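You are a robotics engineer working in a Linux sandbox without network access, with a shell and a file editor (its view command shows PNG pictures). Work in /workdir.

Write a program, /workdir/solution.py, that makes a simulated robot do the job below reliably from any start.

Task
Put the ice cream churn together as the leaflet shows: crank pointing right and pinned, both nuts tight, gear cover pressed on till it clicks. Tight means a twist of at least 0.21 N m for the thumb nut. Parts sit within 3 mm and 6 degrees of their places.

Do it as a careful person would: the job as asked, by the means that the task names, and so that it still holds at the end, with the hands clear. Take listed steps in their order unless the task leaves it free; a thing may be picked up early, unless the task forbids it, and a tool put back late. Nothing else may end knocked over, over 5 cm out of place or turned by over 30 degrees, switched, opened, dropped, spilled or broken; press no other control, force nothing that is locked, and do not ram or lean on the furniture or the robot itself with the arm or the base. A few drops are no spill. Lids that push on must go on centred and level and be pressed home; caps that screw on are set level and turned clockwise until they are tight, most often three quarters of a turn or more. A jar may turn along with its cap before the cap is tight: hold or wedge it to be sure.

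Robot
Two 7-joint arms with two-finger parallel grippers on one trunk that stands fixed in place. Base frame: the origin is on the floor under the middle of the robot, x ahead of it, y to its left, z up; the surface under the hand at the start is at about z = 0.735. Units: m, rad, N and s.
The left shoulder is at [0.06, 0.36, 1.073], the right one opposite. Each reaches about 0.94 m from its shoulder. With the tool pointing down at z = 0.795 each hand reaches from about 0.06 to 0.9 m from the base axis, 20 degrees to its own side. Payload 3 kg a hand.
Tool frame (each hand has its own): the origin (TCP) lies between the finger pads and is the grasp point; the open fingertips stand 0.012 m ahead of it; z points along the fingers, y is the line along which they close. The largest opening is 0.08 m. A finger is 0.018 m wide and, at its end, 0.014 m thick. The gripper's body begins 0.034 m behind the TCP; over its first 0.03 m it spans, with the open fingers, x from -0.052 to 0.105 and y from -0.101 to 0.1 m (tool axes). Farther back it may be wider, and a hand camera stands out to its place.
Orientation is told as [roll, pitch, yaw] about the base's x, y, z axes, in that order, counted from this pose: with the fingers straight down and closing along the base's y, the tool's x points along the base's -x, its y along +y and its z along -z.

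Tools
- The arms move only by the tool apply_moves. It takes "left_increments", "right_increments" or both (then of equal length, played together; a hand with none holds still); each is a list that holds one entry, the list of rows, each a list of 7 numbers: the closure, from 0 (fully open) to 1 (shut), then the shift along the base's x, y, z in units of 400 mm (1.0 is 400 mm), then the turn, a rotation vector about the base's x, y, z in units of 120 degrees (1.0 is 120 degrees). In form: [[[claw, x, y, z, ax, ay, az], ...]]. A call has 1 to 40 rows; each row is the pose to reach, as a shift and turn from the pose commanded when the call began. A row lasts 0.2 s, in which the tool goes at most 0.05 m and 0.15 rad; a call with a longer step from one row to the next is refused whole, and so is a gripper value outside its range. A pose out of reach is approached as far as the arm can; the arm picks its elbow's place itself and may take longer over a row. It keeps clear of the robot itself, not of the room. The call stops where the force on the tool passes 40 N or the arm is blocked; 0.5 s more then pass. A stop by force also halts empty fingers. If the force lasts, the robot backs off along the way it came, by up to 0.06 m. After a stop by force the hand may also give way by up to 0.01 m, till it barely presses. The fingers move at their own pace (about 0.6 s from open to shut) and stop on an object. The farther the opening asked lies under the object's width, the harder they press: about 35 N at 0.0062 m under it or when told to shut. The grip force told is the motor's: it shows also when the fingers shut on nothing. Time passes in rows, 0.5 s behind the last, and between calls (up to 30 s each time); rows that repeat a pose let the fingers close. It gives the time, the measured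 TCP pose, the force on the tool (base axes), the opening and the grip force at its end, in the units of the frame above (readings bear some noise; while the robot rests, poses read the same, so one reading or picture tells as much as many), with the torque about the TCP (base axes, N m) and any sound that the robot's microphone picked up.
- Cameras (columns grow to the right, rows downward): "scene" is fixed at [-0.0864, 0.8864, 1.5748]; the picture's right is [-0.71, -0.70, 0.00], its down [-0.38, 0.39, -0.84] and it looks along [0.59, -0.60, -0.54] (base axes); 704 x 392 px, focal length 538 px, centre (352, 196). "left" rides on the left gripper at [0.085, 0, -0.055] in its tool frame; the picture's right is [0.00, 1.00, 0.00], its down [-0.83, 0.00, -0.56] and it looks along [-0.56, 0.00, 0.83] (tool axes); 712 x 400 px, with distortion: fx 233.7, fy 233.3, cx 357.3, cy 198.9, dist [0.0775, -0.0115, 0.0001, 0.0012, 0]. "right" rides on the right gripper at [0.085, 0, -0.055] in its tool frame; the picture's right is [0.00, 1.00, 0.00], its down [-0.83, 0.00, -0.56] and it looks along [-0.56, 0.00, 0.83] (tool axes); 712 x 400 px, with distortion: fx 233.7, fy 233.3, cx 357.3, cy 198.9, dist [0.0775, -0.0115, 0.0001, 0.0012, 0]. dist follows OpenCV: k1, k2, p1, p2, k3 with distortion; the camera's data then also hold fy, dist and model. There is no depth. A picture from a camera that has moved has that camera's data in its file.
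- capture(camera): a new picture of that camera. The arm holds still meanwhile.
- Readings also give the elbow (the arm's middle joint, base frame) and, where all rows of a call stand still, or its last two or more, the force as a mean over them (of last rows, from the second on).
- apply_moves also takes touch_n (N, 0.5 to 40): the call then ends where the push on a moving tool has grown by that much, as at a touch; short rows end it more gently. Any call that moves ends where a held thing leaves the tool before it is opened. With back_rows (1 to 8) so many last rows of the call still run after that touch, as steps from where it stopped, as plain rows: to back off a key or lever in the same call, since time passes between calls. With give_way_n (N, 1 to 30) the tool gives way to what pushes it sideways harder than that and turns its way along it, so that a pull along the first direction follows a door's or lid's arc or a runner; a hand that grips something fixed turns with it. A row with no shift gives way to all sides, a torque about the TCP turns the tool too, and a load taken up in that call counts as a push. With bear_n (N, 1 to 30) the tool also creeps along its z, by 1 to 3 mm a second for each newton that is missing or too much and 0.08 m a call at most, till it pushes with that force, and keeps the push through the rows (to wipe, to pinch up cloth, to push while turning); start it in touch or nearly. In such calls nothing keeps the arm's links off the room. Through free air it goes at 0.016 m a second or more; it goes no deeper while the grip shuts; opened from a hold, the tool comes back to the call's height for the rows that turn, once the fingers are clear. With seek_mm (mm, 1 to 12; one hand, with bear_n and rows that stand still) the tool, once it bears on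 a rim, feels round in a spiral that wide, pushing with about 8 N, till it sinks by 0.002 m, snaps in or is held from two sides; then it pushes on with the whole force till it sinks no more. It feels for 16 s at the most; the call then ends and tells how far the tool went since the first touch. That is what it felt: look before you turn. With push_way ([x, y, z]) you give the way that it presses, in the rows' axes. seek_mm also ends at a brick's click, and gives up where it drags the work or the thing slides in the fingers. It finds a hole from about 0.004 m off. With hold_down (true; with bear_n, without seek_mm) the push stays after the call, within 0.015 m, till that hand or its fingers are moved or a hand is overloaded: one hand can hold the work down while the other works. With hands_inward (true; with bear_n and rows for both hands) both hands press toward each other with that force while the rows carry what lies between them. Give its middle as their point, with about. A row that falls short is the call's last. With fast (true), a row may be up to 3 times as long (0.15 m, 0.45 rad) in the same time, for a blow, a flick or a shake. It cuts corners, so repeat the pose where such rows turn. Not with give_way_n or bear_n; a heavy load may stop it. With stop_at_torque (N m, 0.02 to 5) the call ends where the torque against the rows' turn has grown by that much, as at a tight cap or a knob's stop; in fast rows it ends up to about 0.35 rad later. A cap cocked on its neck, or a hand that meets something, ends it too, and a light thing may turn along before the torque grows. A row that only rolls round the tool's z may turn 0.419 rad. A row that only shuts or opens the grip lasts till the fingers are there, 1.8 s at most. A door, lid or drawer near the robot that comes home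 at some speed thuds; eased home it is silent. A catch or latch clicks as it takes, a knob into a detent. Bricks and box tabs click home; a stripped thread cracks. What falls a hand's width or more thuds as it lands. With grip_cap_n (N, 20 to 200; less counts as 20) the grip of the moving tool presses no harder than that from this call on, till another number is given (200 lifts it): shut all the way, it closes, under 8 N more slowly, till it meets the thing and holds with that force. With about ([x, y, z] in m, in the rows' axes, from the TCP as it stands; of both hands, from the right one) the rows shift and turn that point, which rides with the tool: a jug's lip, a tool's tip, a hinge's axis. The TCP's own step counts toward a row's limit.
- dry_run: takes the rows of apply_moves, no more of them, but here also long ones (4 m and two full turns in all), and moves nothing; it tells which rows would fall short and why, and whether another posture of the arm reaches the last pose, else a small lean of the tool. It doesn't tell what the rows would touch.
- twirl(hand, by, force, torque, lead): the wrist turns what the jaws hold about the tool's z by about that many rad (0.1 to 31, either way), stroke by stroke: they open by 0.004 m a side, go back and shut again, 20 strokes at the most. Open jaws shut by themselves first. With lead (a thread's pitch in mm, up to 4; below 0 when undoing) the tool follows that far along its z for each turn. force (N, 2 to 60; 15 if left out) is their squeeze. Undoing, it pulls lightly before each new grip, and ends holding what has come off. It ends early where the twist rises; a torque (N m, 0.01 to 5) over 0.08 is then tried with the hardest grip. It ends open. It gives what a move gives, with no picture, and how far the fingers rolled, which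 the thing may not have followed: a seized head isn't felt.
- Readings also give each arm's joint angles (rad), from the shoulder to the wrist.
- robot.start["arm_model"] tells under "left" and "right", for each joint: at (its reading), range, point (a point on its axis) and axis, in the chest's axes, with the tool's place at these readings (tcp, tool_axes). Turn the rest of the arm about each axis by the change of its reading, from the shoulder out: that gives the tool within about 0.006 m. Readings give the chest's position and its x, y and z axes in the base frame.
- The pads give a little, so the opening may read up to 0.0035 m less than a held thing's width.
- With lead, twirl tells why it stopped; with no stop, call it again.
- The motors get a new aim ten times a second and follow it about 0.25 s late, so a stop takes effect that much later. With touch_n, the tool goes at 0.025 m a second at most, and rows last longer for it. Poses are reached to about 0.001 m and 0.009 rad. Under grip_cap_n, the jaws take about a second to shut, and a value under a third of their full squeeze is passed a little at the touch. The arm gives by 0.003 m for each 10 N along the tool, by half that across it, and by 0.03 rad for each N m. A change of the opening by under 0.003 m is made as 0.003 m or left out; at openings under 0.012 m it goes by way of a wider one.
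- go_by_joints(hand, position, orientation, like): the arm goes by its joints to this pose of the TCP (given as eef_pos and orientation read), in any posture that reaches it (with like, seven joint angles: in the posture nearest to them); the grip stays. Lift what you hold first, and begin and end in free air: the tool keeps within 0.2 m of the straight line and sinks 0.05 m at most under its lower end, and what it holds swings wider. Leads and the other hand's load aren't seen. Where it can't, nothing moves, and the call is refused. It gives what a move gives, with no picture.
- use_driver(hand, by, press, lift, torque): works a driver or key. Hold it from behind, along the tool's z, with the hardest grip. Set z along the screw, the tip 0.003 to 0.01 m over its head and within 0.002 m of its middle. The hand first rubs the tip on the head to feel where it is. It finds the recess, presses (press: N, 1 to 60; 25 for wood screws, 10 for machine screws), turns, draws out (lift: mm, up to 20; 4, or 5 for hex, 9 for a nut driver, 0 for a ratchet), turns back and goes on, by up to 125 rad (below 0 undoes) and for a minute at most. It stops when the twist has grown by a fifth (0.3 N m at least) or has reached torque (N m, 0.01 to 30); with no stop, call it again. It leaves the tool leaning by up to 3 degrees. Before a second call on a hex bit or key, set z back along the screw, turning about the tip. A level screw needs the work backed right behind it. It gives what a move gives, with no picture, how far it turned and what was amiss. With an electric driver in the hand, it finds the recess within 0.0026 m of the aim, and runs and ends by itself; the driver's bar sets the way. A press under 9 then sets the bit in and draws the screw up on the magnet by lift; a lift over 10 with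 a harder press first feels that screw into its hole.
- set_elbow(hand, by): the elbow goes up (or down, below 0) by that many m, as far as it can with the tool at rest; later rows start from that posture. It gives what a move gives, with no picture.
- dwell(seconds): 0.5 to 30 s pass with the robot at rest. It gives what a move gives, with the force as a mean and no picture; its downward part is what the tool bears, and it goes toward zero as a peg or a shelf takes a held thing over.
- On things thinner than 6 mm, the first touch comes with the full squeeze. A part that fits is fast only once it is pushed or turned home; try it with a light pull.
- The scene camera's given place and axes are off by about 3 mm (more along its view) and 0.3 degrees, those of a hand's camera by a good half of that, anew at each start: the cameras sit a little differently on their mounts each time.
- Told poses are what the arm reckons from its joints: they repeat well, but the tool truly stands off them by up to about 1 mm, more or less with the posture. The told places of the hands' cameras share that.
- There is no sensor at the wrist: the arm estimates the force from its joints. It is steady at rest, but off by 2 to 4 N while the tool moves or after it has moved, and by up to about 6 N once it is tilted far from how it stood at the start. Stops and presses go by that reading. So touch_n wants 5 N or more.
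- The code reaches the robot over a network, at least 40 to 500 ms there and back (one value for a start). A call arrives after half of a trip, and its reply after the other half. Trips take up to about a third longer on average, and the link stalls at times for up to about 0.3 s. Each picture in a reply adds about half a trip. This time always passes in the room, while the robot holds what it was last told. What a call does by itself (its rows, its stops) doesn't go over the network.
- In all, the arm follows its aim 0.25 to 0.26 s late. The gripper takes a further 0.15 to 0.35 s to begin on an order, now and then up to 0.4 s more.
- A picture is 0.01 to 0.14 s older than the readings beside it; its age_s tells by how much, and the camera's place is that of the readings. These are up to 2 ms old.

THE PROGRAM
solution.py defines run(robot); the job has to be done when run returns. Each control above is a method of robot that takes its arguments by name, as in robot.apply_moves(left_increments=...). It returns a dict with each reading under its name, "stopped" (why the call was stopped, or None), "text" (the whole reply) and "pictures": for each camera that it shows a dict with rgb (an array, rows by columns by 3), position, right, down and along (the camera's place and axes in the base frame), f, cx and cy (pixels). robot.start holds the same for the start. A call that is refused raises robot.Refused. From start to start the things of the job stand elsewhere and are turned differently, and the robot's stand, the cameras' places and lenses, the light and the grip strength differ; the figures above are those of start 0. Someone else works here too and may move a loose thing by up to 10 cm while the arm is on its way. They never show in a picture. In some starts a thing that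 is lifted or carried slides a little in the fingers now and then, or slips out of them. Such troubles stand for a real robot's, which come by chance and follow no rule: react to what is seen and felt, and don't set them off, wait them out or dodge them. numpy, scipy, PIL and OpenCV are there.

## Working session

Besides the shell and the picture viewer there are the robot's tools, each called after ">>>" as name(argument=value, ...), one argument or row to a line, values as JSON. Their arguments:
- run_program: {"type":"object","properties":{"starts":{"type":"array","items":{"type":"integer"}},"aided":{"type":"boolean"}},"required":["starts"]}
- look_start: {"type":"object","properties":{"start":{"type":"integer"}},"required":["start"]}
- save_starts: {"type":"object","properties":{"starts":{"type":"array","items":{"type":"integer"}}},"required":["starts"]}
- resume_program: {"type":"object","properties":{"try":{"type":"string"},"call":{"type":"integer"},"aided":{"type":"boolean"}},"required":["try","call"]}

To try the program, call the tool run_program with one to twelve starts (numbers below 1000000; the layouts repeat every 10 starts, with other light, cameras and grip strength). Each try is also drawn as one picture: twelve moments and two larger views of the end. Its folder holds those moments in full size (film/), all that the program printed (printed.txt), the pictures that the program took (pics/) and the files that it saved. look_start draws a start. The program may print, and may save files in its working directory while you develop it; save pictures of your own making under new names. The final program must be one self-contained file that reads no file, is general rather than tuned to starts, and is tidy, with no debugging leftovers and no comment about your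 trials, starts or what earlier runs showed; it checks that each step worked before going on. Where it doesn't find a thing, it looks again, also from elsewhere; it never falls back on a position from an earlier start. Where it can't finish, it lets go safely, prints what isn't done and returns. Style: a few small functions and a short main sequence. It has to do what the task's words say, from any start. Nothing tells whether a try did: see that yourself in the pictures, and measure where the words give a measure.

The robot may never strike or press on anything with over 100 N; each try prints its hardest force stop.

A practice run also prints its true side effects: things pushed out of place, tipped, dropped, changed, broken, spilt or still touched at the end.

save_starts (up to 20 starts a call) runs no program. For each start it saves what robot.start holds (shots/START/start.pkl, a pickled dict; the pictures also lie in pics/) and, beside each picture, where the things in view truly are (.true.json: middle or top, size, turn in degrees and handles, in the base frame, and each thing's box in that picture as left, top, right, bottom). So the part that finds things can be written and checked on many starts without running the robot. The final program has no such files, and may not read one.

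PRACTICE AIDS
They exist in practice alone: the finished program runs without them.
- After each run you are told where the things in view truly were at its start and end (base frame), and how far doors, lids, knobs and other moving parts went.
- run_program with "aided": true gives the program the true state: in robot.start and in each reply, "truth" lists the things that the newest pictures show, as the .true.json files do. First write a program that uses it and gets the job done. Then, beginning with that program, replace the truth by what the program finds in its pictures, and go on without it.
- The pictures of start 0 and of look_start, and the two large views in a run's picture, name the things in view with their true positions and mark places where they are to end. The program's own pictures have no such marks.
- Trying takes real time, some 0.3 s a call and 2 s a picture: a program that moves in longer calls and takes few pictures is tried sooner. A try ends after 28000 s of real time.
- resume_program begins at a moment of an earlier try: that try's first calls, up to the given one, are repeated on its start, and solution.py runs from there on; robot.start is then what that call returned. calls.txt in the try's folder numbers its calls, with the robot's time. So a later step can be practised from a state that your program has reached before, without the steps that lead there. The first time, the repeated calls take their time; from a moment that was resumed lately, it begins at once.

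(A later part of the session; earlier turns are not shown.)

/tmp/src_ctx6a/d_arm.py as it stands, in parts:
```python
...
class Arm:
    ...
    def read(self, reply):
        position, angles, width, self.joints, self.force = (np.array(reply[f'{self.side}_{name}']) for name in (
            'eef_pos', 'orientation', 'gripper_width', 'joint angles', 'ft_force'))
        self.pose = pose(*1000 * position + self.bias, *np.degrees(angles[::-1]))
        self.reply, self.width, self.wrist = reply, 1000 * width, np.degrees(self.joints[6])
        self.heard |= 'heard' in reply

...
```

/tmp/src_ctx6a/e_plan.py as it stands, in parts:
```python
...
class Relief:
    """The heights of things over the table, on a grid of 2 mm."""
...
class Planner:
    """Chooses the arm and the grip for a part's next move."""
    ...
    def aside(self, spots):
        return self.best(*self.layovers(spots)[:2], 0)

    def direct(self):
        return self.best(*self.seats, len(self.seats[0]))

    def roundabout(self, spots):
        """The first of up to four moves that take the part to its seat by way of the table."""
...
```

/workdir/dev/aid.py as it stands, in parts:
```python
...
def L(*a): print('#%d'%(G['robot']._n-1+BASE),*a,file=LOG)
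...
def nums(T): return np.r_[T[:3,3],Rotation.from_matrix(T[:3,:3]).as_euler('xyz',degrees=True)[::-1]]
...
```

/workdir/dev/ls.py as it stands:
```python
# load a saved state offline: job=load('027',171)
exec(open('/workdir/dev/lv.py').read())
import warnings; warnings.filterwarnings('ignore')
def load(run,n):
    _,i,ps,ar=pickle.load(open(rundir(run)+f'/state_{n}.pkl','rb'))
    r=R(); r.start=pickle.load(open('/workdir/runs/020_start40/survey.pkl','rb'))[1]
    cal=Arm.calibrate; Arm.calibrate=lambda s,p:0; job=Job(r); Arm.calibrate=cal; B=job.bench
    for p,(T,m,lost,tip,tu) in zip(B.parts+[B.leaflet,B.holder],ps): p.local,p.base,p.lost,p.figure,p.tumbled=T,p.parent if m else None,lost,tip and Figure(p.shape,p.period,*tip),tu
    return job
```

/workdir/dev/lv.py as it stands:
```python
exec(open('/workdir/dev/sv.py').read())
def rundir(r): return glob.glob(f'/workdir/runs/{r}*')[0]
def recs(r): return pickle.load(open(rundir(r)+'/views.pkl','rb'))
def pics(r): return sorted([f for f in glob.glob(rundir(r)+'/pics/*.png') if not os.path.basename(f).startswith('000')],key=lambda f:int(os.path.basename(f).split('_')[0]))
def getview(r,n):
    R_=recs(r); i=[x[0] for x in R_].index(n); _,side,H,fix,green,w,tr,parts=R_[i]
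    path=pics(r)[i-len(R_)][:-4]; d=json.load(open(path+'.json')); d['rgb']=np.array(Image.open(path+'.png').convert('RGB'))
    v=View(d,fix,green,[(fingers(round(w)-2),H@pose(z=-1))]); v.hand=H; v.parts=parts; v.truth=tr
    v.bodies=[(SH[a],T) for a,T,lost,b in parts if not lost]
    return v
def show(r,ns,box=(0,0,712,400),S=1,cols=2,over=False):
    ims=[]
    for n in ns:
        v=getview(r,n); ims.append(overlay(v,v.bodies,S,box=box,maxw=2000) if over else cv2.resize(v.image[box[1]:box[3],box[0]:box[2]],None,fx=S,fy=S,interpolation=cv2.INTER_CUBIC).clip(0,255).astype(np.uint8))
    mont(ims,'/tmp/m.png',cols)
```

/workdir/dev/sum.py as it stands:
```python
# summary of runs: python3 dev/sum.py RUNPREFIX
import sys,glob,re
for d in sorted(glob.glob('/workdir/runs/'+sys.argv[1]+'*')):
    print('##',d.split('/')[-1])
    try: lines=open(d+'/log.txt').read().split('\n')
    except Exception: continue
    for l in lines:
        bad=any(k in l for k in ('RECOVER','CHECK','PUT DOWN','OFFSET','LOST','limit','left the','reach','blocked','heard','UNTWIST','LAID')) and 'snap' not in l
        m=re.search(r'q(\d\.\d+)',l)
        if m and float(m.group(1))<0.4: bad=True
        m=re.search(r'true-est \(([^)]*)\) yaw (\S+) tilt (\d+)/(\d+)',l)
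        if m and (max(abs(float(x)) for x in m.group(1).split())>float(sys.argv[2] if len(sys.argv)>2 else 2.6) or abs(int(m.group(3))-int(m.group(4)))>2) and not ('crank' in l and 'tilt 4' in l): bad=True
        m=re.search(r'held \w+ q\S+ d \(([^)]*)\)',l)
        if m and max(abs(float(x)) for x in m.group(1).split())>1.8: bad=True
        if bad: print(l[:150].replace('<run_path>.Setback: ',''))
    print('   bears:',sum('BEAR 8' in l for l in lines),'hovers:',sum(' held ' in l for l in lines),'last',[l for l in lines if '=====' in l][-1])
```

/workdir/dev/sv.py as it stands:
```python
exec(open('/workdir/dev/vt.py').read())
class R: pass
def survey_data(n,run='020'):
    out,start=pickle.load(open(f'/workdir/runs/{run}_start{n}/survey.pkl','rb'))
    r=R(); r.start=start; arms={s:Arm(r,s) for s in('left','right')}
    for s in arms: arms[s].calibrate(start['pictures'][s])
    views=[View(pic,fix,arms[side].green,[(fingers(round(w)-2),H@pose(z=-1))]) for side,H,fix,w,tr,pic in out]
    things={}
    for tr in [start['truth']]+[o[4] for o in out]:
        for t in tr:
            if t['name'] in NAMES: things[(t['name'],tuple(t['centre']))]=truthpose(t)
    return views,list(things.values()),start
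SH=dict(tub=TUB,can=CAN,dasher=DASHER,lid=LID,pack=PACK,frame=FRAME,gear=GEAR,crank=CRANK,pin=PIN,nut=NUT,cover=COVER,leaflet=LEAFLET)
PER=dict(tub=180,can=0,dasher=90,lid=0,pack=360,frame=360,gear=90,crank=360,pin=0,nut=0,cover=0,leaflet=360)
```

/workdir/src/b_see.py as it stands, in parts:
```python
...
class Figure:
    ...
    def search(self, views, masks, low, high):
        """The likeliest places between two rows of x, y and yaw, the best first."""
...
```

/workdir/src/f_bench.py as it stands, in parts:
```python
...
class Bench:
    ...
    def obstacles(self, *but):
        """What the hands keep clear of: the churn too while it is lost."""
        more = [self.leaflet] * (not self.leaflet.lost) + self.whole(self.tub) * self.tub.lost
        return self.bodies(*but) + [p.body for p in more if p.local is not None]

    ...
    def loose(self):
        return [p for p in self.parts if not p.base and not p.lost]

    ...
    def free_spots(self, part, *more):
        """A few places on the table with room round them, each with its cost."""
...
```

>>> run_program(
  starts=[6,7,9,18],
  aided=true,
)

```text
start 6: the program ran to its end; ended at 1160 s after 345 calls; force stops 0; side effects: none; picture: runs/038_start6/film.png
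truly, at the start (base frame, m): churn tub middle [0.794, 0.099, 0.809], turned -77.0 degrees; cream can middle [0.848, 0.31, 0.784], turned -78.0 degrees; churn dasher middle [0.852, 0.445, 0.799], turned -87.0 degrees; can lid middle [0.741, 0.308, 0.746], turned -86.0 degrees; freezer pack middle [0.732, 0.433, 0.79], turned -92.0 degrees; freezer pack middle [0.626, 0.418, 0.79], turned -97.0 degrees; gear frame middle [0.864, -0.181, 0.745], turned -88.0 degrees; drive gear middle [0.737, -0.299, 0.748], turned -65.0 degrees; churn crank middle [0.716, -0.099, 0.747], turned -93.0 degrees; crank pin middle [0.625, -0.065, 0.753], turned -90.0 degrees; thumb nut middle [0.578, 0.266, 0.744], turned -108.0 degrees; thumb nut middle [0.602, 0.158, 0.744], turned -118.0 degrees; gear cover middle [0.613, -0.209, 0.747], turned -77.0 degrees
truly, at the end (base frame, m): churn tub middle [0.726, 0.087, 0.809], turned -91.0 degrees; cream can middle [0.726, 0.086, 0.798], turned -116.0 degrees; churn dasher middle [0.726, 0.087, 0.817], turned -91.0 degrees; can lid middle [0.725, 0.087, 0.851], turned -83.0 degrees; freezer pack middle [0.776, 0.085, 0.804], turned -91.0 degrees; freezer pack middle [0.675, 0.086, 0.804], turned 89.0 degrees; gear frame middle [0.694, 0.087, 0.873], turned -91.0 degrees; drive gear middle [0.725, 0.087, 0.884], turned -1.0 degrees; churn crank middle [0.623, 0.053, 0.873], turned -91.0 degrees; crank pin middle [0.628, 0.088, 0.88], turned -116.0 degrees; thumb nut middle [0.725, -0.01, 0.88], turned -138.0 degrees; thumb nut middle [0.727, 0.184, 0.88], turned -121.0 degrees; gear cover middle [0.725, 0.086, 0.892], turned -50.0 degrees
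gear: the gear is not where it was

start 7: the program crashed; ended at 1455 s after 544 calls; force stops 0; side effects: churn crank on the floor; picture: runs/038_start7/film.png
truly, at the start (base frame, m): churn tub middle [0.791, 0.083, 0.809], turned -93.0 degrees; cream can middle [0.879, 0.286, 0.784], turned -102.0 degrees; churn dasher middle [0.865, 0.417, 0.799], turned -107.0 degrees; can lid middle [0.74, 0.284, 0.746], turned -113.0 degrees; freezer pack middle [0.742, 0.455, 0.79], turned -108.0 degrees; freezer pack middle [0.638, 0.457, 0.79], turned -103.0 degrees; gear frame middle [0.866, -0.203, 0.745], turned -87.0 degrees; drive gear middle [0.704, -0.244, 0.748], turned -90.0 degrees; churn crank middle [0.688, -0.158, 0.747], turned -86.0 degrees; crank pin middle [0.625, -0.065, 0.753], turned -90.0 degrees; thumb nut middle [0.649, 0.335, 0.744], turned -91.0 degrees; thumb nut middle [0.66, 0.155, 0.744], turned -56.0 degrees; gear cover middle [0.608, -0.281, 0.747], turned -97.0 degrees
truly, at the end (base frame, m): churn tub middle [0.723, 0.084, 0.809], turned -90.0 degrees; cream can middle [0.723, 0.084, 0.798], turned -148.0 degrees; can lid middle [0.724, 0.084, 0.851], turned 167.0 degrees; freezer pack middle [0.673, 0.084, 0.804], turned 90.0 degrees; freezer pack middle [0.774, 0.084, 0.804], turned -90.0 degrees; gear frame middle [0.692, 0.084, 0.873], turned -90.0 degrees; crank pin middle [0.625, -0.065, 0.753], turned -90.0 degrees; thumb nut middle [0.723, -0.013, 0.88], turned -131.0 degrees; thumb nut middle [0.723, 0.181, 0.88], turned -50.0 degrees; gear cover middle [0.724, 0.084, 0.892], turned -69.0 degrees
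tub: stopped in row 5 (left hand): the held thing left the tool; the commanded pose is now the measured one
frame: stopped in row 4 (right hand): the held thing left the tool; the commanded pose is now the measured one
crank: stopped in row 5 (right hand): the held thing left the tool; the commanded pose is now the measured one
crank: the crank is not on its seat
crank: the crank is not on its seat
crank: the crank is not on its seat
crank: the crank is not on its seat
dev stop: the crank is not on its seat

start 9: the program ran to its end; ended at 1199 s after 384 calls; force stops 0; side effects: none; picture: runs/038_start9/film.png
truly, at the start (base frame, m): churn tub middle [0.798, 0.107, 0.809], turned -97.0 degrees; cream can middle [0.855, 0.289, 0.784], turned -94.0 degrees; churn dasher middle [0.88, 0.419, 0.799], turned -85.0 degrees; can lid middle [0.756, 0.33, 0.746], turned -89.0 degrees; freezer pack middle [0.753, 0.457, 0.79], turned -75.0 degrees; freezer pack middle [0.649, 0.415, 0.79], turned -98.0 degrees; gear frame middle [0.884, -0.192, 0.745], turned -89.0 degrees; drive gear middle [0.748, -0.294, 0.748], turned -125.0 degrees; churn crank middle [0.748, -0.08, 0.747], turned -91.0 degrees; crank pin middle [0.625, -0.065, 0.753], turned -90.0 degrees; thumb nut middle [0.679, 0.305, 0.744], turned -92.0 degrees; thumb nut middle [0.655, 0.152, 0.744], turned -70.0 degrees; gear cover middle [0.641, -0.28, 0.747], turned -127.0 degrees
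truly, at the end (base frame, m): churn tub middle [0.725, 0.083, 0.809], turned -91.0 degrees; cream can middle [0.725, 0.083, 0.798], turned -129.0 degrees; churn dasher middle [0.725, 0.082, 0.817], turned -92.0 degrees; can lid middle [0.725, 0.082, 0.851], turned -60.0 degrees; freezer pack middle [0.775, 0.081, 0.804], turned -91.0 degrees; freezer pack middle [0.674, 0.084, 0.804], turned 88.0 degrees; gear frame middle [0.694, 0.083, 0.873], turned -91.0 degrees; drive gear middle [0.725, 0.082, 0.884], turned -91.0 degrees; churn crank middle [0.623, 0.05, 0.873], turned -91.0 degrees; crank pin middle [0.629, 0.084, 0.88], turned -135.0 degrees; thumb nut middle [0.727, 0.179, 0.88], turned -92.0 degrees; thumb nut middle [0.723, -0.014, 0.88], turned -108.0 degrees; gear cover middle [0.725, 0.082, 0.892], turned -106.0 degrees
gear: the gear is not where it was

start 18: the program crashed; ended at 504 s after 247 calls; force stops 0; side effects: none; picture: runs/038_start18/film.png
truly, at the start (base frame, m): churn tub middle [0.78, 0.097, 0.809], turned -82.0 degrees; cream can middle [0.845, 0.28, 0.784], turned -92.0 degrees; churn dasher middle [0.856, 0.41, 0.799], turned -104.0 degrees; can lid middle [0.745, 0.285, 0.746], turned -90.0 degrees; freezer pack middle [0.772, 0.439, 0.79], turned -93.0 degrees; freezer pack middle [0.644, 0.401, 0.79], turned -106.0 degrees; gear frame middle [0.861, -0.168, 0.745], turned -91.0 degrees; drive gear middle [0.74, -0.267, 0.748], turned -69.0 degrees; churn crank middle [0.686, -0.129, 0.747], turned -89.0 degrees; crank pin middle [0.625, -0.065, 0.753], turned -90.0 degrees; thumb nut middle [0.666, 0.297, 0.744], turned -86.0 degrees; thumb nut middle [0.621, 0.13, 0.744], turned -105.0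 degrees; gear cover middle [0.594, -0.194, 0.747], turned -62.0 degrees
truly, at the end (base frame, m): churn tub middle [0.725, 0.078, 0.809], turned -93.0 degrees; cream can middle [0.726, 0.078, 0.798], turned -130.0 degrees; churn dasher middle [0.726, 0.078, 0.817], turned -92.0 degrees; can lid middle [0.726, 0.079, 0.851], turned -154.0 degrees; freezer pack middle [0.772, 0.439, 0.79], turned -93.0 degrees; freezer pack middle [0.7, 0.404, 0.758], turned -121.0 degrees; gear frame middle [0.861, -0.168, 0.745], turned -91.0 degrees; drive gear middle [0.74, -0.267, 0.748], turned -69.0 degrees; churn crank middle [0.686, -0.129, 0.747], turned -89.0 degrees; crank pin middle [0.625, -0.065, 0.753], turned -90.0 degrees; thumb nut middle [0.666, 0.297, 0.744], turned -86.0 degrees; thumb nut middle [0.601, 0.199, 0.744], turned -113.0 degrees; gear cover middle [0.594, -0.194, 0.747], turned -62.0 degrees; leaflet middle [1.023, 0.231, 0.868], turned -87.0 degrees
tub: stopped in row 6 (left hand): the held thing left the tool; the commanded pose is now the measured one
can: stopped in row 5 (left hand): the held thing left the tool; the commanded pose is now the measured one
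pack: stopped in row 3 (left hand): the held thing left the tool; the commanded pose is now the measured one
pack: the pack is in the way
pack: the pack is in the way
pack: the pack is in the way
pack: the pack is in the way
dev stop: the pack is in the way
```

```bash
cd /workdir; python3 dev/sum.py 038 | cut -c1-200
```

```text
## 038_start18
#10 find dasher wide LOST
#34 PUT DOWN nut (600.0 200.0 735.0) tilt 0
#35     l (620.3 130.2 915.3 -15.2 -0.3 0.1) F (-0.6 2.4 -1.2) w0.0 the held thing left the tool {'heard': 'thud'}
#35 RECOVER stopped in row 6 (left hand): the held thing left the tool; the commanded pose is now the measured one
#68 PUT DOWN nut (600.0 200.0 735.0) tilt 0
#120     l (844.0 280.3 848.3 -6.6 -6.2 0.1) F (-1.4 1.0 -0.6) w25.9 the held thing left the tool 
#120 RECOVER stopped in row 5 (left hand): the held thing left the tool; the commanded pose is now the measured one
#120 PUT DOWN can (844.2 280.1 735.0) tilt 0
#169   OFFSET (-2.4 0.2 -3.8)
#224     l (652.7 398.7 930.3 -16.3 0.0 0.2) F (-0.5 2.8 -3.0) w0.0 the held thing left the tool 
#224 RECOVER stopped in row 3 (left hand): the held thing left the tool; the commanded pose is now the measured one
#247 RECOVER the pack is in the way
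#247 RECOVER the pack is in the way
#247 RECOVER the pack is in the way
#247 RECOVER the pack is in the way
   bears: 1 hovers: 10 last #213 ===== pack t=448 cpu 134
## 038_start6
#258 RECOVER the gear is not where it was
#292   held cover q0.51 d (1.5 -0.3 -2.3 -0.3 -0.3 0.1) true-est (-2.3 -0.5 1.5) yaw 0 tilt 1/1
   bears: 3 hovers: 12 last #321 ===== pin t=1114 cpu 118
## 038_start7
#20     l (659.9 155.8 775.2 -22.6 0.2 0.2) F (0.8 -0.1 -0.4) w0.0 the held thing left the tool 
#20 RECOVER stopped in row 5 (left hand): the held thing left the tool; the commanded pose is now the measured one
#53 PUT DOWN nut (600.0 225.0 735.0) tilt 0
#218     r (858.2 -202.1 857.1 3.2 -18.2 -0.3) F (0.6 1.9 0.8) w0.0 the held thing left the tool 
#218 RECOVER stopped in row 4 (right hand): the held thing left the tool; the commanded pose is now the measured one
#377   held cover q0.55 d (1.4 0.1 -1.6 0.0 2.5 -0.0) true-est (-1.4 -2.0 2.3) yaw 0 tilt 0/2
#395     r (709.4 -147.9 878.6 94.3 -6.2 0.1) F (0.0 1.8 -2.0) w0.0 the held thing left the tool 
#395 RECOVER stopped in row 5 (right hand): the held thing left the tool; the commanded pose is now the measured one
#432   held crank q0.23 d (0.0 0.2 1.1 0.8 -48.1 1.6) true-est (-5.5 -2.8 -10.0) yaw 0 tilt 61/48
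#439     r (612.2 13.3 895.5 170.8 76.3 -13.1) F (2.4 -0.9 -4.4) w30.3  {'heard': 'thud'}
#440     r (615.7 11.6 925.0 171.9 76.6 -11.4) F (0.6 -1.3 -3.9) w30.3  {'heard': 'thud, thud, thud'}
#441   OFFSET (2.4 -1.7 -0.1)
#441   meas crank q0.17 d (-0.0 0.5 -0.0 0.6) true-est (-844.7 808.4 -859.6) yaw 0 tilt 173/4
#441 RECOVER the crank is not on its seat
#453 find crank wide LOST
#467 find crank wide LOST
#477   meas crank q0.17 d (-2.1 3.2 -0.2 2.8) true-est (-834.0 808.2 -861.6) yaw 0 tilt 180/4
#477 RECOVER the crank is not on its seat
#486 find crank wide LOST
#494 UNTWIST left (1.0 -0.7 -0.9 2.5 -0.6 1.2 0.4)
#501 find crank wide LOST
#511   meas crank q0.18 d (1.4 -0.6 0.0 -0.5) true-est (-835.5 810.3 -861.6) yaw 0 tilt 180/4
#511 RECOVER the crank is not on its seat
#520 find crank wide LOST
#534 find crank wide LOST
#544   meas crank q0.17 d (-2.4 3.3 -0.2 4.1) true-est (-834.5 808.8 -861.6) yaw 0 tilt 180/4
#544 RECOVER the crank is not on its seat
   bears: 4 hovers: 18 last #384 ===== crank t=1146 cpu 169
## 038_start9
#13   OFFSET (0.2 2.4 1.3)
#20 PUT DOWN nut (600.0 225.0 735.0) tilt 0
#195   meas frame q0.36 d (0.8 0.2 0.0 -0.0) true-est (-1.9 0.6 -0.3) yaw 0 tilt 5/0
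#293 RECOVER the gear is not where it was
   bears: 6 hovers: 13 last #360 ===== pin t=1159 cpu 142
```

View /workdir/runs/038_start7/film.png

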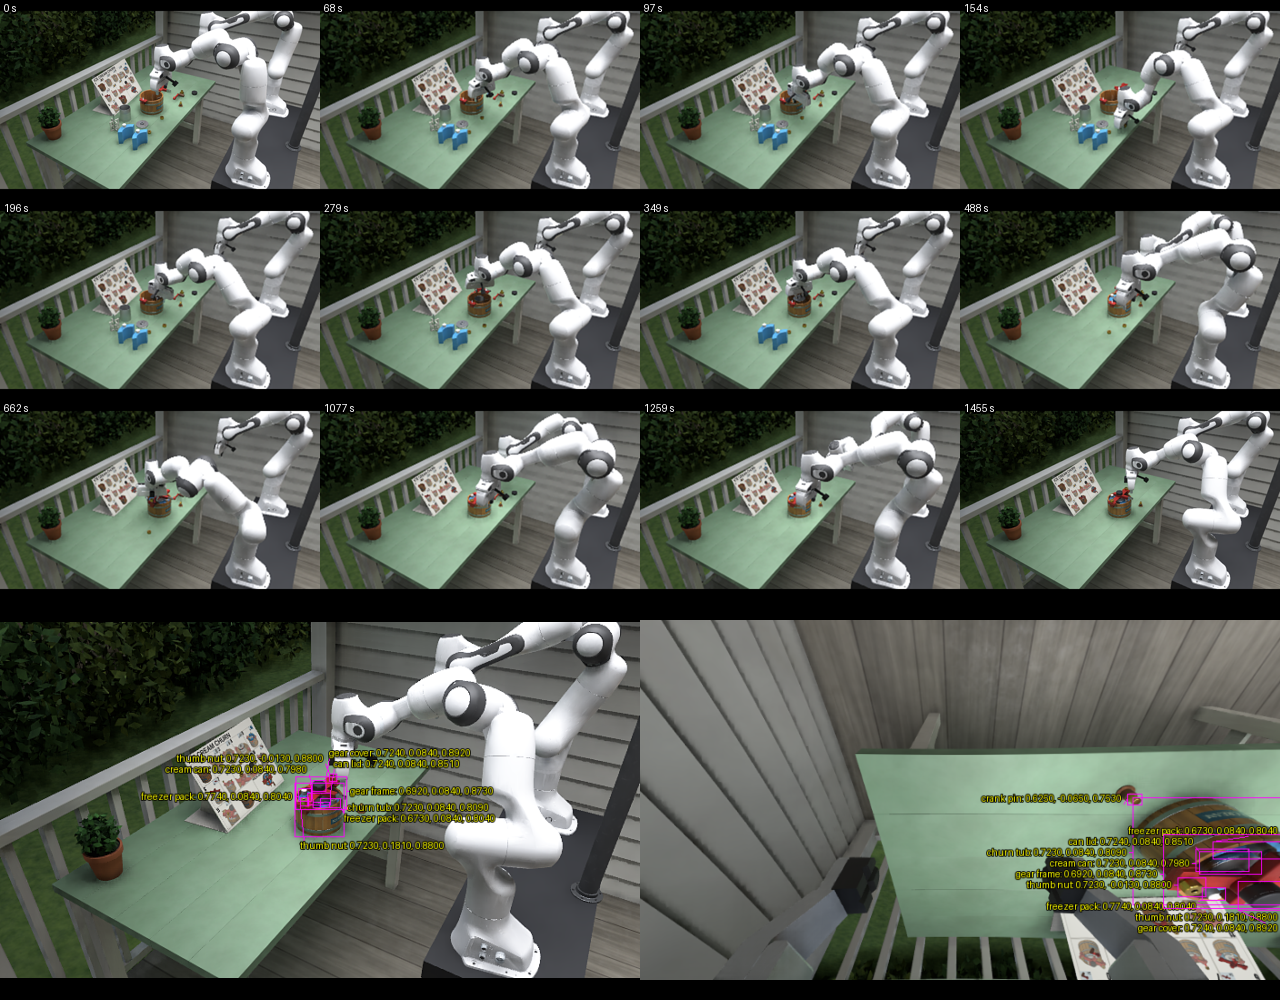

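```bash
cd /workdir; sed -n '/===== crank/,/#453/p' runs/038_start7/log.txt | cut -c1-200; echo; sed -n '/===== pack/,$p' runs/038_start18/log.txt | cut -c1-200; echo; sed -n '/===== frame/,/===== gear/p' runs/038_start9/log.txt | cut -c1-200 | head -40
```

```text
#384 ===== crank t=1146 cpu 169
#384 take crank right (710.3 -148.9 755.4 93.7 -6.0 0.0) -> (644.7 55.8 884.0 90.6 -6.0 0.0) cpu 171
#387   meas crank q0.78 d (0.2 0.5 0.0 -0.0) true-est (-1.5 -1.2 -0.4) yaw 0 tilt 0/0
#390   meas crank q0.63 d (-0.4 0.0 0.0 0.2) true-est (-1.3 -1.1 -0.4) yaw 0 tilt 0/0
#394   took w9.3
#395     r (709.4 -147.9 878.6 94.3 -6.2 0.1) F (0.0 1.8 -2.0) w0.0 the held thing left the tool 
#395 RECOVER stopped in row 5 (right hand): the held thing left the tool; the commanded pose is now the measured one
#407 find crank wide (705.4 -55.9 747.4) yaw 9 tilt 0 
#418 find crank near (705.6 -55.1 747.4) yaw 9 tilt 0 true-est (-0.6 -0.9 -0.4) yaw 1 tilt 0/0
#418 take crank right (687.4 -93.7 754.3 -170.8 30.0 -0.0) -> (599.6 13.2 882.9 -179.4 30.0 0.0) cpu 186
#421   meas crank q0.62 d (-0.4 0.1 0.0 -0.3) true-est (0.0 -1.1 -0.4) yaw 1 tilt 0/0
#424   meas crank q0.67 d (0.4 0.3 0.0 0.8) true-est (-0.9 -1.1 -0.4) yaw 0 tilt 0/0
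#428   took w23.7
#432   held crank q0.23 d (0.0 0.2 1.1 0.8 -48.1 1.6) true-est (-5.5 -2.8 -10.0) yaw 0 tilt 61/48
#432   churn d (-0.4 1.4 0.6) true-est (-0.5 -1.6 -0.2) yaw -1
#434     r (587.9 12.6 883.9 171.0 77.6 -11.1) F (0.5 -1.2 -4.7) w23.7 TOUCH 
#435   BEAR 8 moved (12.1 1.8 4.7)
#436   BEAR 8 moved (7.5 -0.9 3.7)
#437   BEAR 8 moved (5.9 -0.3 2.7)
#437   in crank (10.0 1.1 11.0 1.8 1.5 0.4)
#439     r (612.2 13.3 895.5 170.8 76.3 -13.1) F (2.4 -0.9 -4.4) w30.3  {'heard': 'thud'}
#440     r (615.7 11.6 925.0 171.9 76.6 -11.4) F (0.6 -1.3 -3.9) w30.3  {'heard': 'thud, thud, thud'}
#441   OFFSET (2.4 -1.7 -0.1)
#441   meas crank q0.17 d (-0.0 0.5 -0.0 0.6) true-est (-844.7 808.4 -859.6) yaw 0 tilt 173/4
#441 RECOVER the crank is not on its seat
#453 find crank wide LOST

#213 ===== pack t=448 cpu 134
#213 take pack left (653.1 398.8 839.0 -16.4 0.0 0.0) -> (786.4 75.6 853.0 -2.6 0.0 0.0) cpu 138
#216   meas pack q0.68 d (0.6 0.1 -0.0 0.4) true-est (0.2 -0.5 0.2) yaw 0 tilt 0/0
#219   meas pack q0.64 d (-0.1 -0.1 0.0 0.0) true-est (0.3 -0.4 0.2) yaw 0 tilt 0/0
#223   took w22.3
#224     l (652.7 398.7 930.3 -16.3 0.0 0.2) F (-0.5 2.8 -3.0) w0.0 the held thing left the tool 
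#224 RECOVER stopped in row 3 (left hand): the held thing left the tool; the commanded pose is now the measured one
#235 find pack wide (699.3 404.4 758.2) yaw -31 tilt 90 
#247 find pack near (700.1 404.7 758.2) yaw -31 tilt 90 true-est (-0.1 -0.7 -0.2) yaw 0 tilt 90/90
#247 RECOVER the pack is in the way
#247 RECOVER the pack is in the way
#247 RECOVER the pack is in the way
#247 RECOVER the pack is in the way

#172 ===== frame t=360 cpu 99
#172 take frame right (875.3 -192.6 753.7 1.3 -18.0 0.0) -> (686.2 84.2 881.6 0.2 -18.0 0.0) cpu 102
#177   meas frame q0.76 d (-0.3 0.4 0.0 0.1) true-est (-0.7 0.1 -0.3) yaw -0 tilt 0/0
#180   meas frame q0.69 d (-0.3 -0.2 0.0 0.0) true-est (-0.4 0.2 -0.3) yaw -0 tilt 0/0
#184   took w21.8
#188   held frame q0.64 d (-0.3 -0.0 -0.6 0.1 -0.0 -0.0) true-est (-0.7 0.7 0.1) yaw 0 tilt 0/0
#188   churn d (-0.9 -1.1 -0.2) true-est (1.2 0.7 -0.2) yaw 0
#190     r (684.6 83.5 883.8 -0.1 -18.6 0.0) F (0.1 0.3 -2.5) w21.8 TOUCH 
#191   in frame (0.1 0.0 1.9 -0.1 -2.0 -0.1)
#195   meas frame q0.36 d (0.8 0.2 0.0 -0.0) true-est (-1.9 0.6 -0.3) yaw 0 tilt 5/0
#195 ===== nut t=406 cpu 104
#195 take nut left (678.8 304.9 750.0 -31.9 0.0 0.0) -> (726.0 180.4 893.5 -15.2 0.0 0.0) cpu 110
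#199   meas nut q0.73 d (0.2 -0.6 0.0 -0.0) true-est (0.5 -0.4 -0.0) yaw 0 tilt 0/0
#202   meas nut q0.66 d (-0.1 -0.1 0.0 -0.0) true-est (0.4 -0.5 -0.0) yaw 0 tilt 0/0
#206   took w27.5
#210   held nut q0.59 d (0.2 0.0 0.1 -0.0 0.0 -0.0) true-est (0.4 -0.3 0.2) yaw 0 tilt 0/0
#210   churn d (0.9 0.2 0.1) true-est (0.3 0.6 -0.2) yaw -0
#212     l (725.9 180.6 897.3 -15.2 0.1 0.4) F (-2.5 0.2 -0.9) w27.5 TOUCH 
#213   BEAR 8 moved (-0.3 0.2 -4.3)
#214   in nut (0.8 -0.5 -0.7 0.1 -0.5 0.4)
#218   meas nut q0.61 d (-0.8 0.5 0.0 0.0) true-est (0.9 -0.0 -0.5) yaw 0 tilt 0/0
#221   churn d (-0.4 0.3 -0.1) true-est (0.7 0.3 -0.2) yaw 0
#221   meas nut q0.62 d (0.0 0.1 0.1 -0.0) true-est (1.1 -0.4 -0.6) yaw 0 tilt 0/0
#223     l (725.1 180.8 892.5 124.7 -0.7 -0.2) F (-1.7 0.4 1.1) w42.6  {'fingers rolled': 19.548, 'strokes': 7}
#227   churn d (0.0 -0.2 0.7) true-est (0.7 0.6 -0.2) yaw -1
#227   meas nut q0.61 d (-0.0 0.1 -0.5 -0.0) true-est (-0.4 0.4 0.8) yaw 0 tilt 0/0
#229     l (724.2 181.4 888.2 134.2 -0.3 0.0) F (-1.7 0.0 0.8) w42.0  {'fingers rolled': 19.373, 'strokes': 7}
#233   churn d (0.1 0.2 0.1) true-est (0.6 0.4 -0.2) yaw -1
#233   meas nut q0.60 d (-0.0 0.0 -0.5 -0.0) true-est (-0.3 0.2 0.5) yaw 0 tilt 0/0
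#235     l (724.7 182.1 889.4 -102.8 0.5 0.1) F (-1.2 0.0 1.5) w42.0  {'fingers rolled': 10.978, 'strokes': 7}
#238   churn d (0.1 2.4 -0.1) true-est (-0.4 -0.0 -0.2) yaw -1
#238   meas nut q0.58 d (0.0 0.1 -0.7 0.0) true-est (-0.5 -0.2 0.7) yaw 0 tilt 0/0
#240     l (725.1 183.1 887.6 -26.5 -0.1 0.0) F (-1.8 1.4 0.7) w41.6 the twist at the wrist rose to the torque ask {'fingers rolled': 0.209, 'strokes': 2}
#243   churn d (0.3 -0.2 0.0) true-est (-0.7 0.2 -0.2) yaw -1
#243   meas nut q0.58 d (0.0 0.1 -0.6 0.0) true-est (-0.6 0.0 0.6) yaw 0 tilt 0/0
#243 ===== nut t=692 cpu 113
#243 take nut left (600.1 225.1 750.0 -10.2 0.0 0.0) -> (727.5 -11.1 893.5 -29.5 0.0 0.0) cpu 118
#245   meas nut q0.74 d (0.0 0.9 0.0 0.0) true-est (0.0 0.1 -0.0) yaw 0 tilt 0/0
#248   meas nut q0.60 d (0.1 -0.3 0.0 0.0) true-est (0.4 0.1 -0.0) yaw 0 tilt 0/0
#252   took w27.3
```

```bash
cd /workdir; cat > /tmp/t.py <<'EOF'
import sys; sys.argv=['x']
exec(open('/workdir/dev/h1.py').read().split("if __name__")[0])
r='038_start7'; print([x[0] for x in recs(r) if 395<x[0]<445])
ns=[x[0] for x in recs(r) if 412<x[0]<445][-6:]
show(r,ns,over=True)
EOF
python3 /tmp/t.py
```

```text
[400, 402, 405, 407, 410, 414, 418, 421, 424, 432, 441]
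```

View /tmp/m.png

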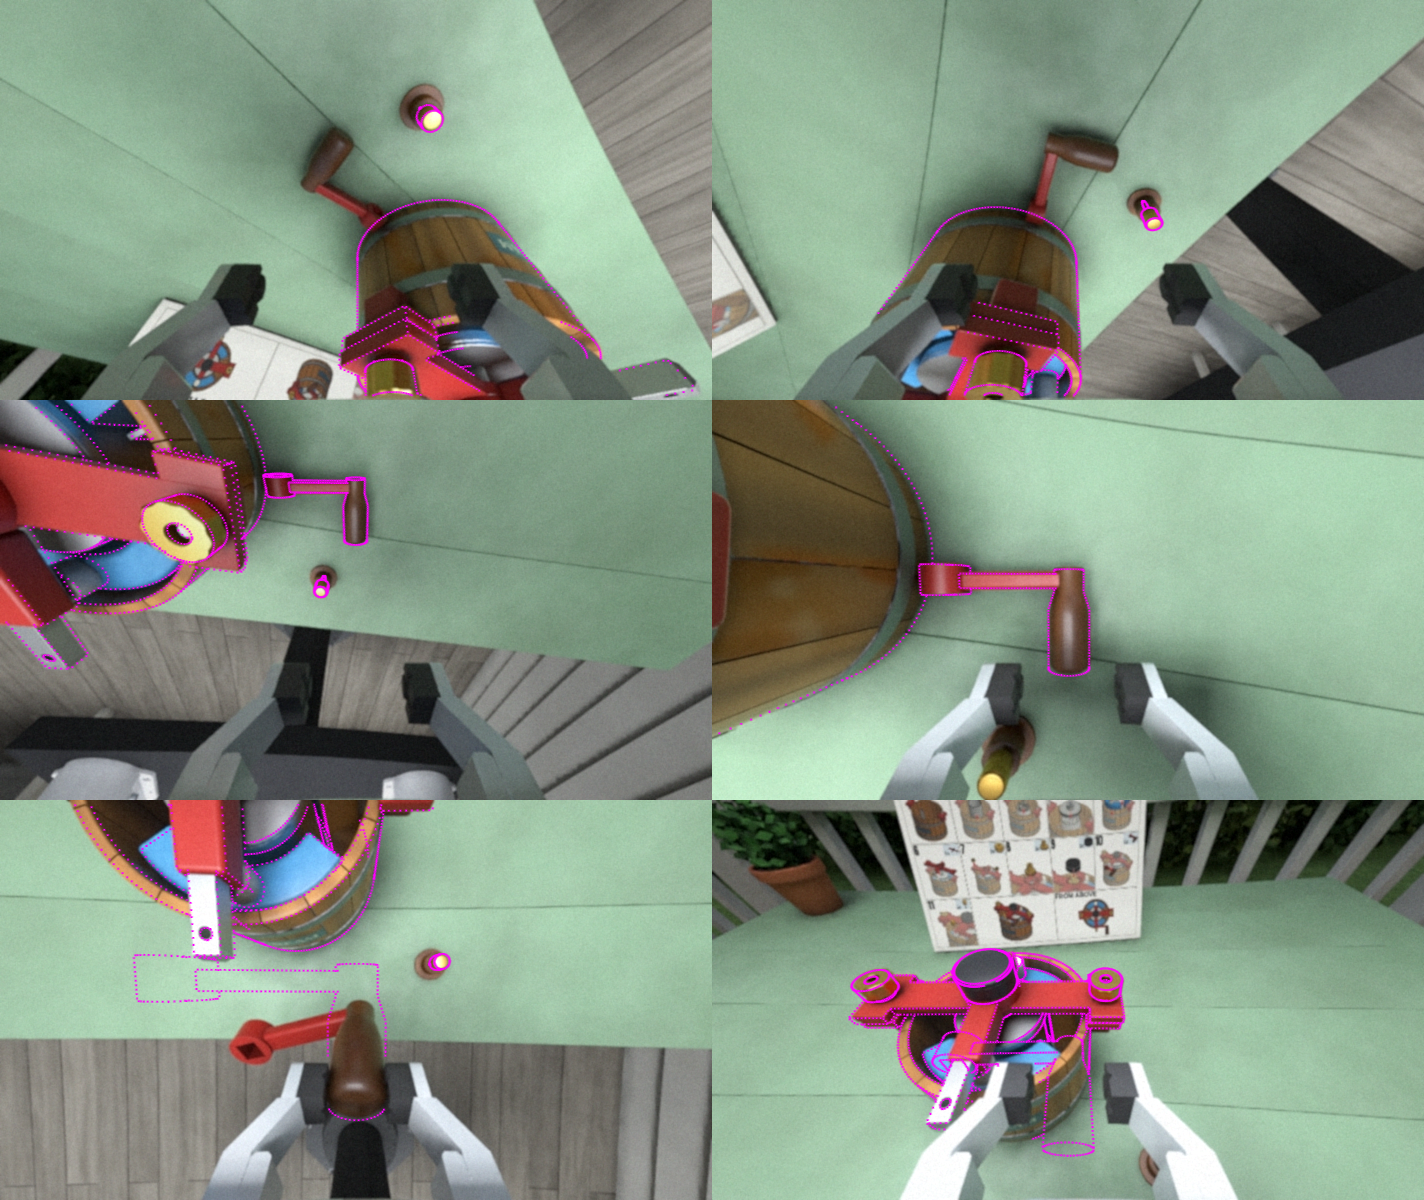

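```bash
cd /workdir; sed -n '/===== crank/,/===== pin/p' runs/032_start4/log.txt | cut -c1-170; cat dev/p2.py; cat dev/p1.py; cat dev/drop.py
```

```text
#643 ===== crank t=1792 cpu 148
#643 take crank left (659.7 -159.2 752.8 -149.0 48.0 -0.0) -> (666.8 -238.0 791.0 -60.0 -42.0 0.0) cpu 155
#648   meas crank q0.72 d (0.3 0.2 0.0 0.3) true-est (-1.5 -0.2 -0.4) yaw 0 tilt 180/180
#651   meas crank q0.69 d (0.4 0.1 0.0 0.5) true-est (-2.0 -0.7 -0.4) yaw 0 tilt 180/180
#655   took w23.6
#655 PUT DOWN crank (723.9 -196.9 735.1) tilt 90
#659   held crank q0.63 d (-0.4 -0.1 -0.2 0.5 0.0 0.0) true-est (-0.4 -0.0 0.8) yaw 0 tilt 90/90
#661     l (667.3 -238.2 790.9 -60.4 -42.4 0.8) F (-0.6 3.1 -0.9) w23.6 TOUCH 
#677 find crank near (700.2 -224.6 765.1) yaw -60 tilt 90 true-est (-0.2 -0.4 -0.1) yaw 0 tilt 90/90
#677   LEAN crank (0.5 0.9 0.2 1.8 -0.6 -0.3) true-est (-0.3 -0.4 1.4) yaw 0 tilt 90/89
#677 take crank right (670.4 -244.5 784.5 -57.6 47.3 2.7) -> (604.4 13.1 878.2 0.9 -42.0 -0.0) cpu 159
#681   meas crank q0.81 d (-0.0 -0.6 0.4 -0.0) true-est (0.1 0.2 1.4) yaw 0 tilt 90/89
#685   meas crank q0.78 d (0.0 0.4 -0.2 -0.0) true-est (-0.2 -0.2 1.4) yaw 0 tilt 90/89
#689   took w24.0
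#693   held crank q0.80 d (-0.0 0.0 0.1 0.0 0.1 0.0) true-est (-1.8 -0.1 1.2) yaw 0 tilt 1/0
#693   churn d (-1.2 0.1 0.1) true-est (-0.1 0.7 -0.2) yaw 0
#695     r (603.2 12.9 877.9 1.1 -42.1 -0.1) F (-1.6 0.8 -0.9) w24.0 TOUCH 
#696   BEAR 8 moved (2.1 -1.3 0.6)
#696   in crank (-0.1 0.1 -0.9 1.9 -0.5 -1.1)
#700   meas crank q0.36 d (0.2 -0.6 0.0 0.1) true-est (-4.0 1.9 -3.0) yaw -2 tilt 4/0
#700 ===== pin t=1928 cpu 160
# planner on an empty table: python3 dev/p2.py name [count]
exec(open('/workdir/dev/p1.py').read().split("if __name__")[0])
for name in sys.argv[1].split(','):
    job=bench_of(40); B=job.bench; rng=np.random.default_rng(1)
    k=next(i for i,p in enumerate(B.parts) if p.name==name); p=B.parts[k]
    for q in B.parts[1:k]: q.lost=True; q.settle()
    for q in B.parts[k+1:]: q.lost=True
    for rest in p.rests:
        if rest==UPRIGHT and len(sys.argv)<4: continue
        for i in range(int(sys.argv[2])):
            while True:
                xy=rng.uniform((570,-330),(900,480))
                if np.linalg.norm(xy-WORK_SPOT[:2,3])>200: break
            yaw=rng.uniform(0,360); p.local=Figure(p.shape,p.period,*rest).at([*xy,yaw])
            print(name,rest,xy.round(),round(yaw),route(job,p),flush=True)
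# offline planner test on the saved survey layouts, with parts tipped
exec(open('/workdir/dev/sv.py').read())
import sys,warnings; warnings.filterwarnings('ignore')
def bench_of(n):
    views,things,start=survey_data(n); r=R(); r.start=start; job=Job(r); B=job.bench; things=list(things)
    for p in B.parts+[B.leaflet]:
        i=next(i for i,t in enumerate(things) if t[0]==p.name); p.local,p.lost=things.pop(i)[1],False
    B.holder.local,B.holder.lost=B.pin.local,False; B.tub.local=WORK_SPOT
    for p in B.parts:
        if p.name=='nut' and np.linalg.norm(p.local[:2,3]-WORK_SPOT[:2,3])<130: p.local=pose(600,300,735)
    return job
def tilt(T): return np.degrees(np.arccos(np.clip(T[2,2],-1,1)))
def route(job,p):
    out=[]
    for _ in range(5):
        t=time.time(); plan=job.next_move(p)
        if not plan: return out+['NONE %.0fs'%(time.time()-t)]
        a,b=nums(p.pose@plan.grip),nums(plan.end@plan.grip)
        out.append('%s %.0f>%.0f t%.0f %.0fs'%(plan.arm.side[0],a[4],b[4],tilt(plan.end),time.time()-t))
        if plan.final: return out
        rest=min(p.rests,key=lambda r:np.linalg.norm(pose(pitch=r[0],roll=r[1])[2,:3]-plan.end[2,:3])); F=Figure(p.shape,p.period,*rest); p.local=F.at([*moved(plan.end,p.shape.middle)[:2],F.place(plan.end)[2]])
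    return out+['LOOP']
if __name__=='__main__':
  for n in map(int,sys.argv[2:]):
    job=bench_of(n); rng=np.random.default_rng(n)
    for p in job.bench.parts[1:]:
        T0=p.local; res=[]
        for rest in ([UPRIGHT] if sys.argv[1]=='up' else [r for r in p.rests if r!=UPRIGHT]):
            p.local=T0 if rest==UPRIGHT else Figure(p.shape,p.period,*rest).at([*T0[:2,3]+[0,-25*(p.name=='pin')],rng.uniform(0,360)])
            res.append((rest,route(job,p)))
        print(n,p.name,*(res if sys.argv[1]!='up' else res[0][1]),flush=True); p.lost=True; p.settle()
def lay(job,part,rest,tilts=(0,-18,-30)):
    B=job.bench
    for _ in range(3):
        try:
            G['part']=part; G['job']=job; job.survey()
            P=Planner(job.arms,part,Relief(B.obstacles(part)))
            places=np.array([T@pose(yaw=yaw) for T,c in B.free_spots(part) for yaw in range(0,360,30) if T[0,3]>620])
            for tilt in tilts:
                R=part.shape.resting(rest[0]+tilt,rest[1]) if not rest[1] else part.shape.resting(*rest)
                ends=places@R; plan=P.best(ends,P.stances(ends,PICK_GAP)+np.random.default_rng(0).uniform(0,3,(len(ends),1,1)),0)
                if plan: break
            else:
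                L('LAID no plan',part.name,rest); return
            job.take(part,plan); job.put_down(part,plan.end); L('LAID',part.name,rest,tilt)
            return
        except Setback as e:
            L('lay failed',e); job.recover()
def lays(robot,spec):
    job=Job(robot); B=job.bench
    job.achieve(B.tub)
    for i,rest in spec: lay(job,B.parts[i],rest)
    for part in B.parts[1:]:
        if not job.achieve(part): print('Not done',part.name); break
    job.park()
```

```bash
cd /workdir; ls runs/038_start18/state_24*; cat > /tmp/t.py <<'EOF'
exec(open('/workdir/dev/ls.py').read())
job=load('038_start18',247); B=job.bench
for p in B.loose(): print(p.name,nums(p.pose),p.middle)
a,b=B.parts[4:6]
for p in (a,b):
    for wo in ((),(a,b)):
        pl=Planner(job.arms,p,Relief(B.obstacles(p,*wo))); sp=B.free_spots(p)
        print(p.middle,len(wo),'picks',np.isfinite(pl.picks).sum(),'direct',bool(pl.direct()),'round',bool(pl.roundabout(sp)),'aside',bool(pl.aside(sp)),[s[0][:2,3] for s in sp])
show('038_start18',[247,243],over=True)
EOF
python3 /tmp/t.py
```

```text
runs/038_start18/state_24.pkl
runs/038_start18/state_247.pkl
tub [725.5  78.3 735.   -2.6   0.    0. ] [725.5  78.3 809.2]
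pack [653.1 432.8 748.    0.   90.   30.8] [700.1 404.7 758.2]
pack [782.8 438.7 735.   -2.2   0.    0. ] [772.6 439.1 789.8]
frame [ 892.  -166.6  735.    -1.3    0.     0. ] [ 862.3 -166.   745.3]
nut [ 600.2  200.   735.  -152.9    0.     0. ] [600.2 200.  744. ]
nut [664.4 297.9 735.  -26.1   0.    0. ] [664.4 297.9 744. ]
gear [ 740.5 -265.7  735.1  -68.8    0.     0. ] [ 740.5 -265.7  748. ]
cover [ 594.  -192.1  735.    72.8    0.     0. ] [ 594.  -192.1  747.3]
crank [715.7 -92.4 747.4   1.    0.    0. ] [ 686.4 -127.7  747.4]
pin [ 624.9  -63.7  735.  -136.9    0.     0. ] [624.9 -63.7 752.9]
[700.1 404.7 758.2] 0 picks 0 direct False round False aside False [array([600., 550.]), array([600., 450.]), array([ 600., -375.])]
[700.1 404.7 758.2] 2 picks 8 direct False round True aside True [array([600., 550.]), array([600., 450.]), array([ 600., -375.])]
[772.6 439.1 789.8] 0 picks 718 direct True round True aside False [array([ 600., -375.])]
[772.6 439.1 789.8] 2 picks 718 direct True round True aside False [array([ 600., -375.])]
```

```bash
cd /workdir; cat > dev/slips.py <<'EOF'
import glob,re,numpy as np
for d in sorted(glob.glob('/workdir/runs/*')):
    try: L=open(d+'/log.txt').read().split('\n')
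    except: continue
    take=None
    for i,l in enumerate(L):
        m=re.search(r'take (\w+) \w+ \(([^)]*)\)',l)
        if m: take=(m.group(1),np.array(m.group(2).split(),float))
        if 'left the tool' in l and 'RECOVER' not in l and take:
            p=np.array(re.search(r'\(([^)]*)\)',l).group(1).split(),float); w=re.search(r' w(\S+)',l).group(1)
            nxt=next((x for x in L[i:] if re.search('find %s (near|wide \()'%take[0],x)),''); m=re.search(r'\(([^)]*)\) yaw (\S+) tilt (\S+)',nxt)
            land=np.array(m.group(1).split(),float) if m else None
            print(d[-12:].lstrip('s/n'),take[0],'up %.0f side %.0f w%s'%(p[2]-take[1][2],np.linalg.norm(p[:2]-take[1][:2]),w),'heard' in l, 'moved %.0f tilt %s'%(np.linalg.norm(land[:2]-p[:2]),m.group(3)) if m else '?')
EOF
python3 dev/slips.py 2>/dev/null
```

```text
025_start1 dasher up 164 side 1 w0.0 True ?
025_start1 pack up 25 side 0 w0.0 False ?
025_start3 nut up 164 side 114 w0.0 True ?
025_start3 pack up 24 side 1 w0.0 False ?
025_start3 nut up 98 side 1 w0.0 False ?
025_start3 crank up 134 side 1 w0.0 False ?
025_start5 lid up 25 side 1 w0.0 False ?
025_start5 gear up 167 side 217 w0.0 True ?
025_start5 crank up 167 side 2 w0.0 True ?
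033_start3 nut up 26 side 0 w0.0 False moved 1 tilt 0
033_start5 nut up 120 side 1 w0.0 False moved 1 tilt 0
038_start18 nut up 165 side 1 w0.0 True moved 5 tilt 0
038_start18 can up 25 side 0 w25.9 False moved 2 tilt 0
038_start18 pack up 91 side 0 w0.0 False moved 47 tilt 90
038_start7 nut up 25 side 1 w0.0 False moved 1 tilt 0
038_start7 frame up 103 side 1 w0.0 False moved 5 tilt 0
038_start7 crank up 123 side 1 w0.0 False moved 92 tilt 0
```

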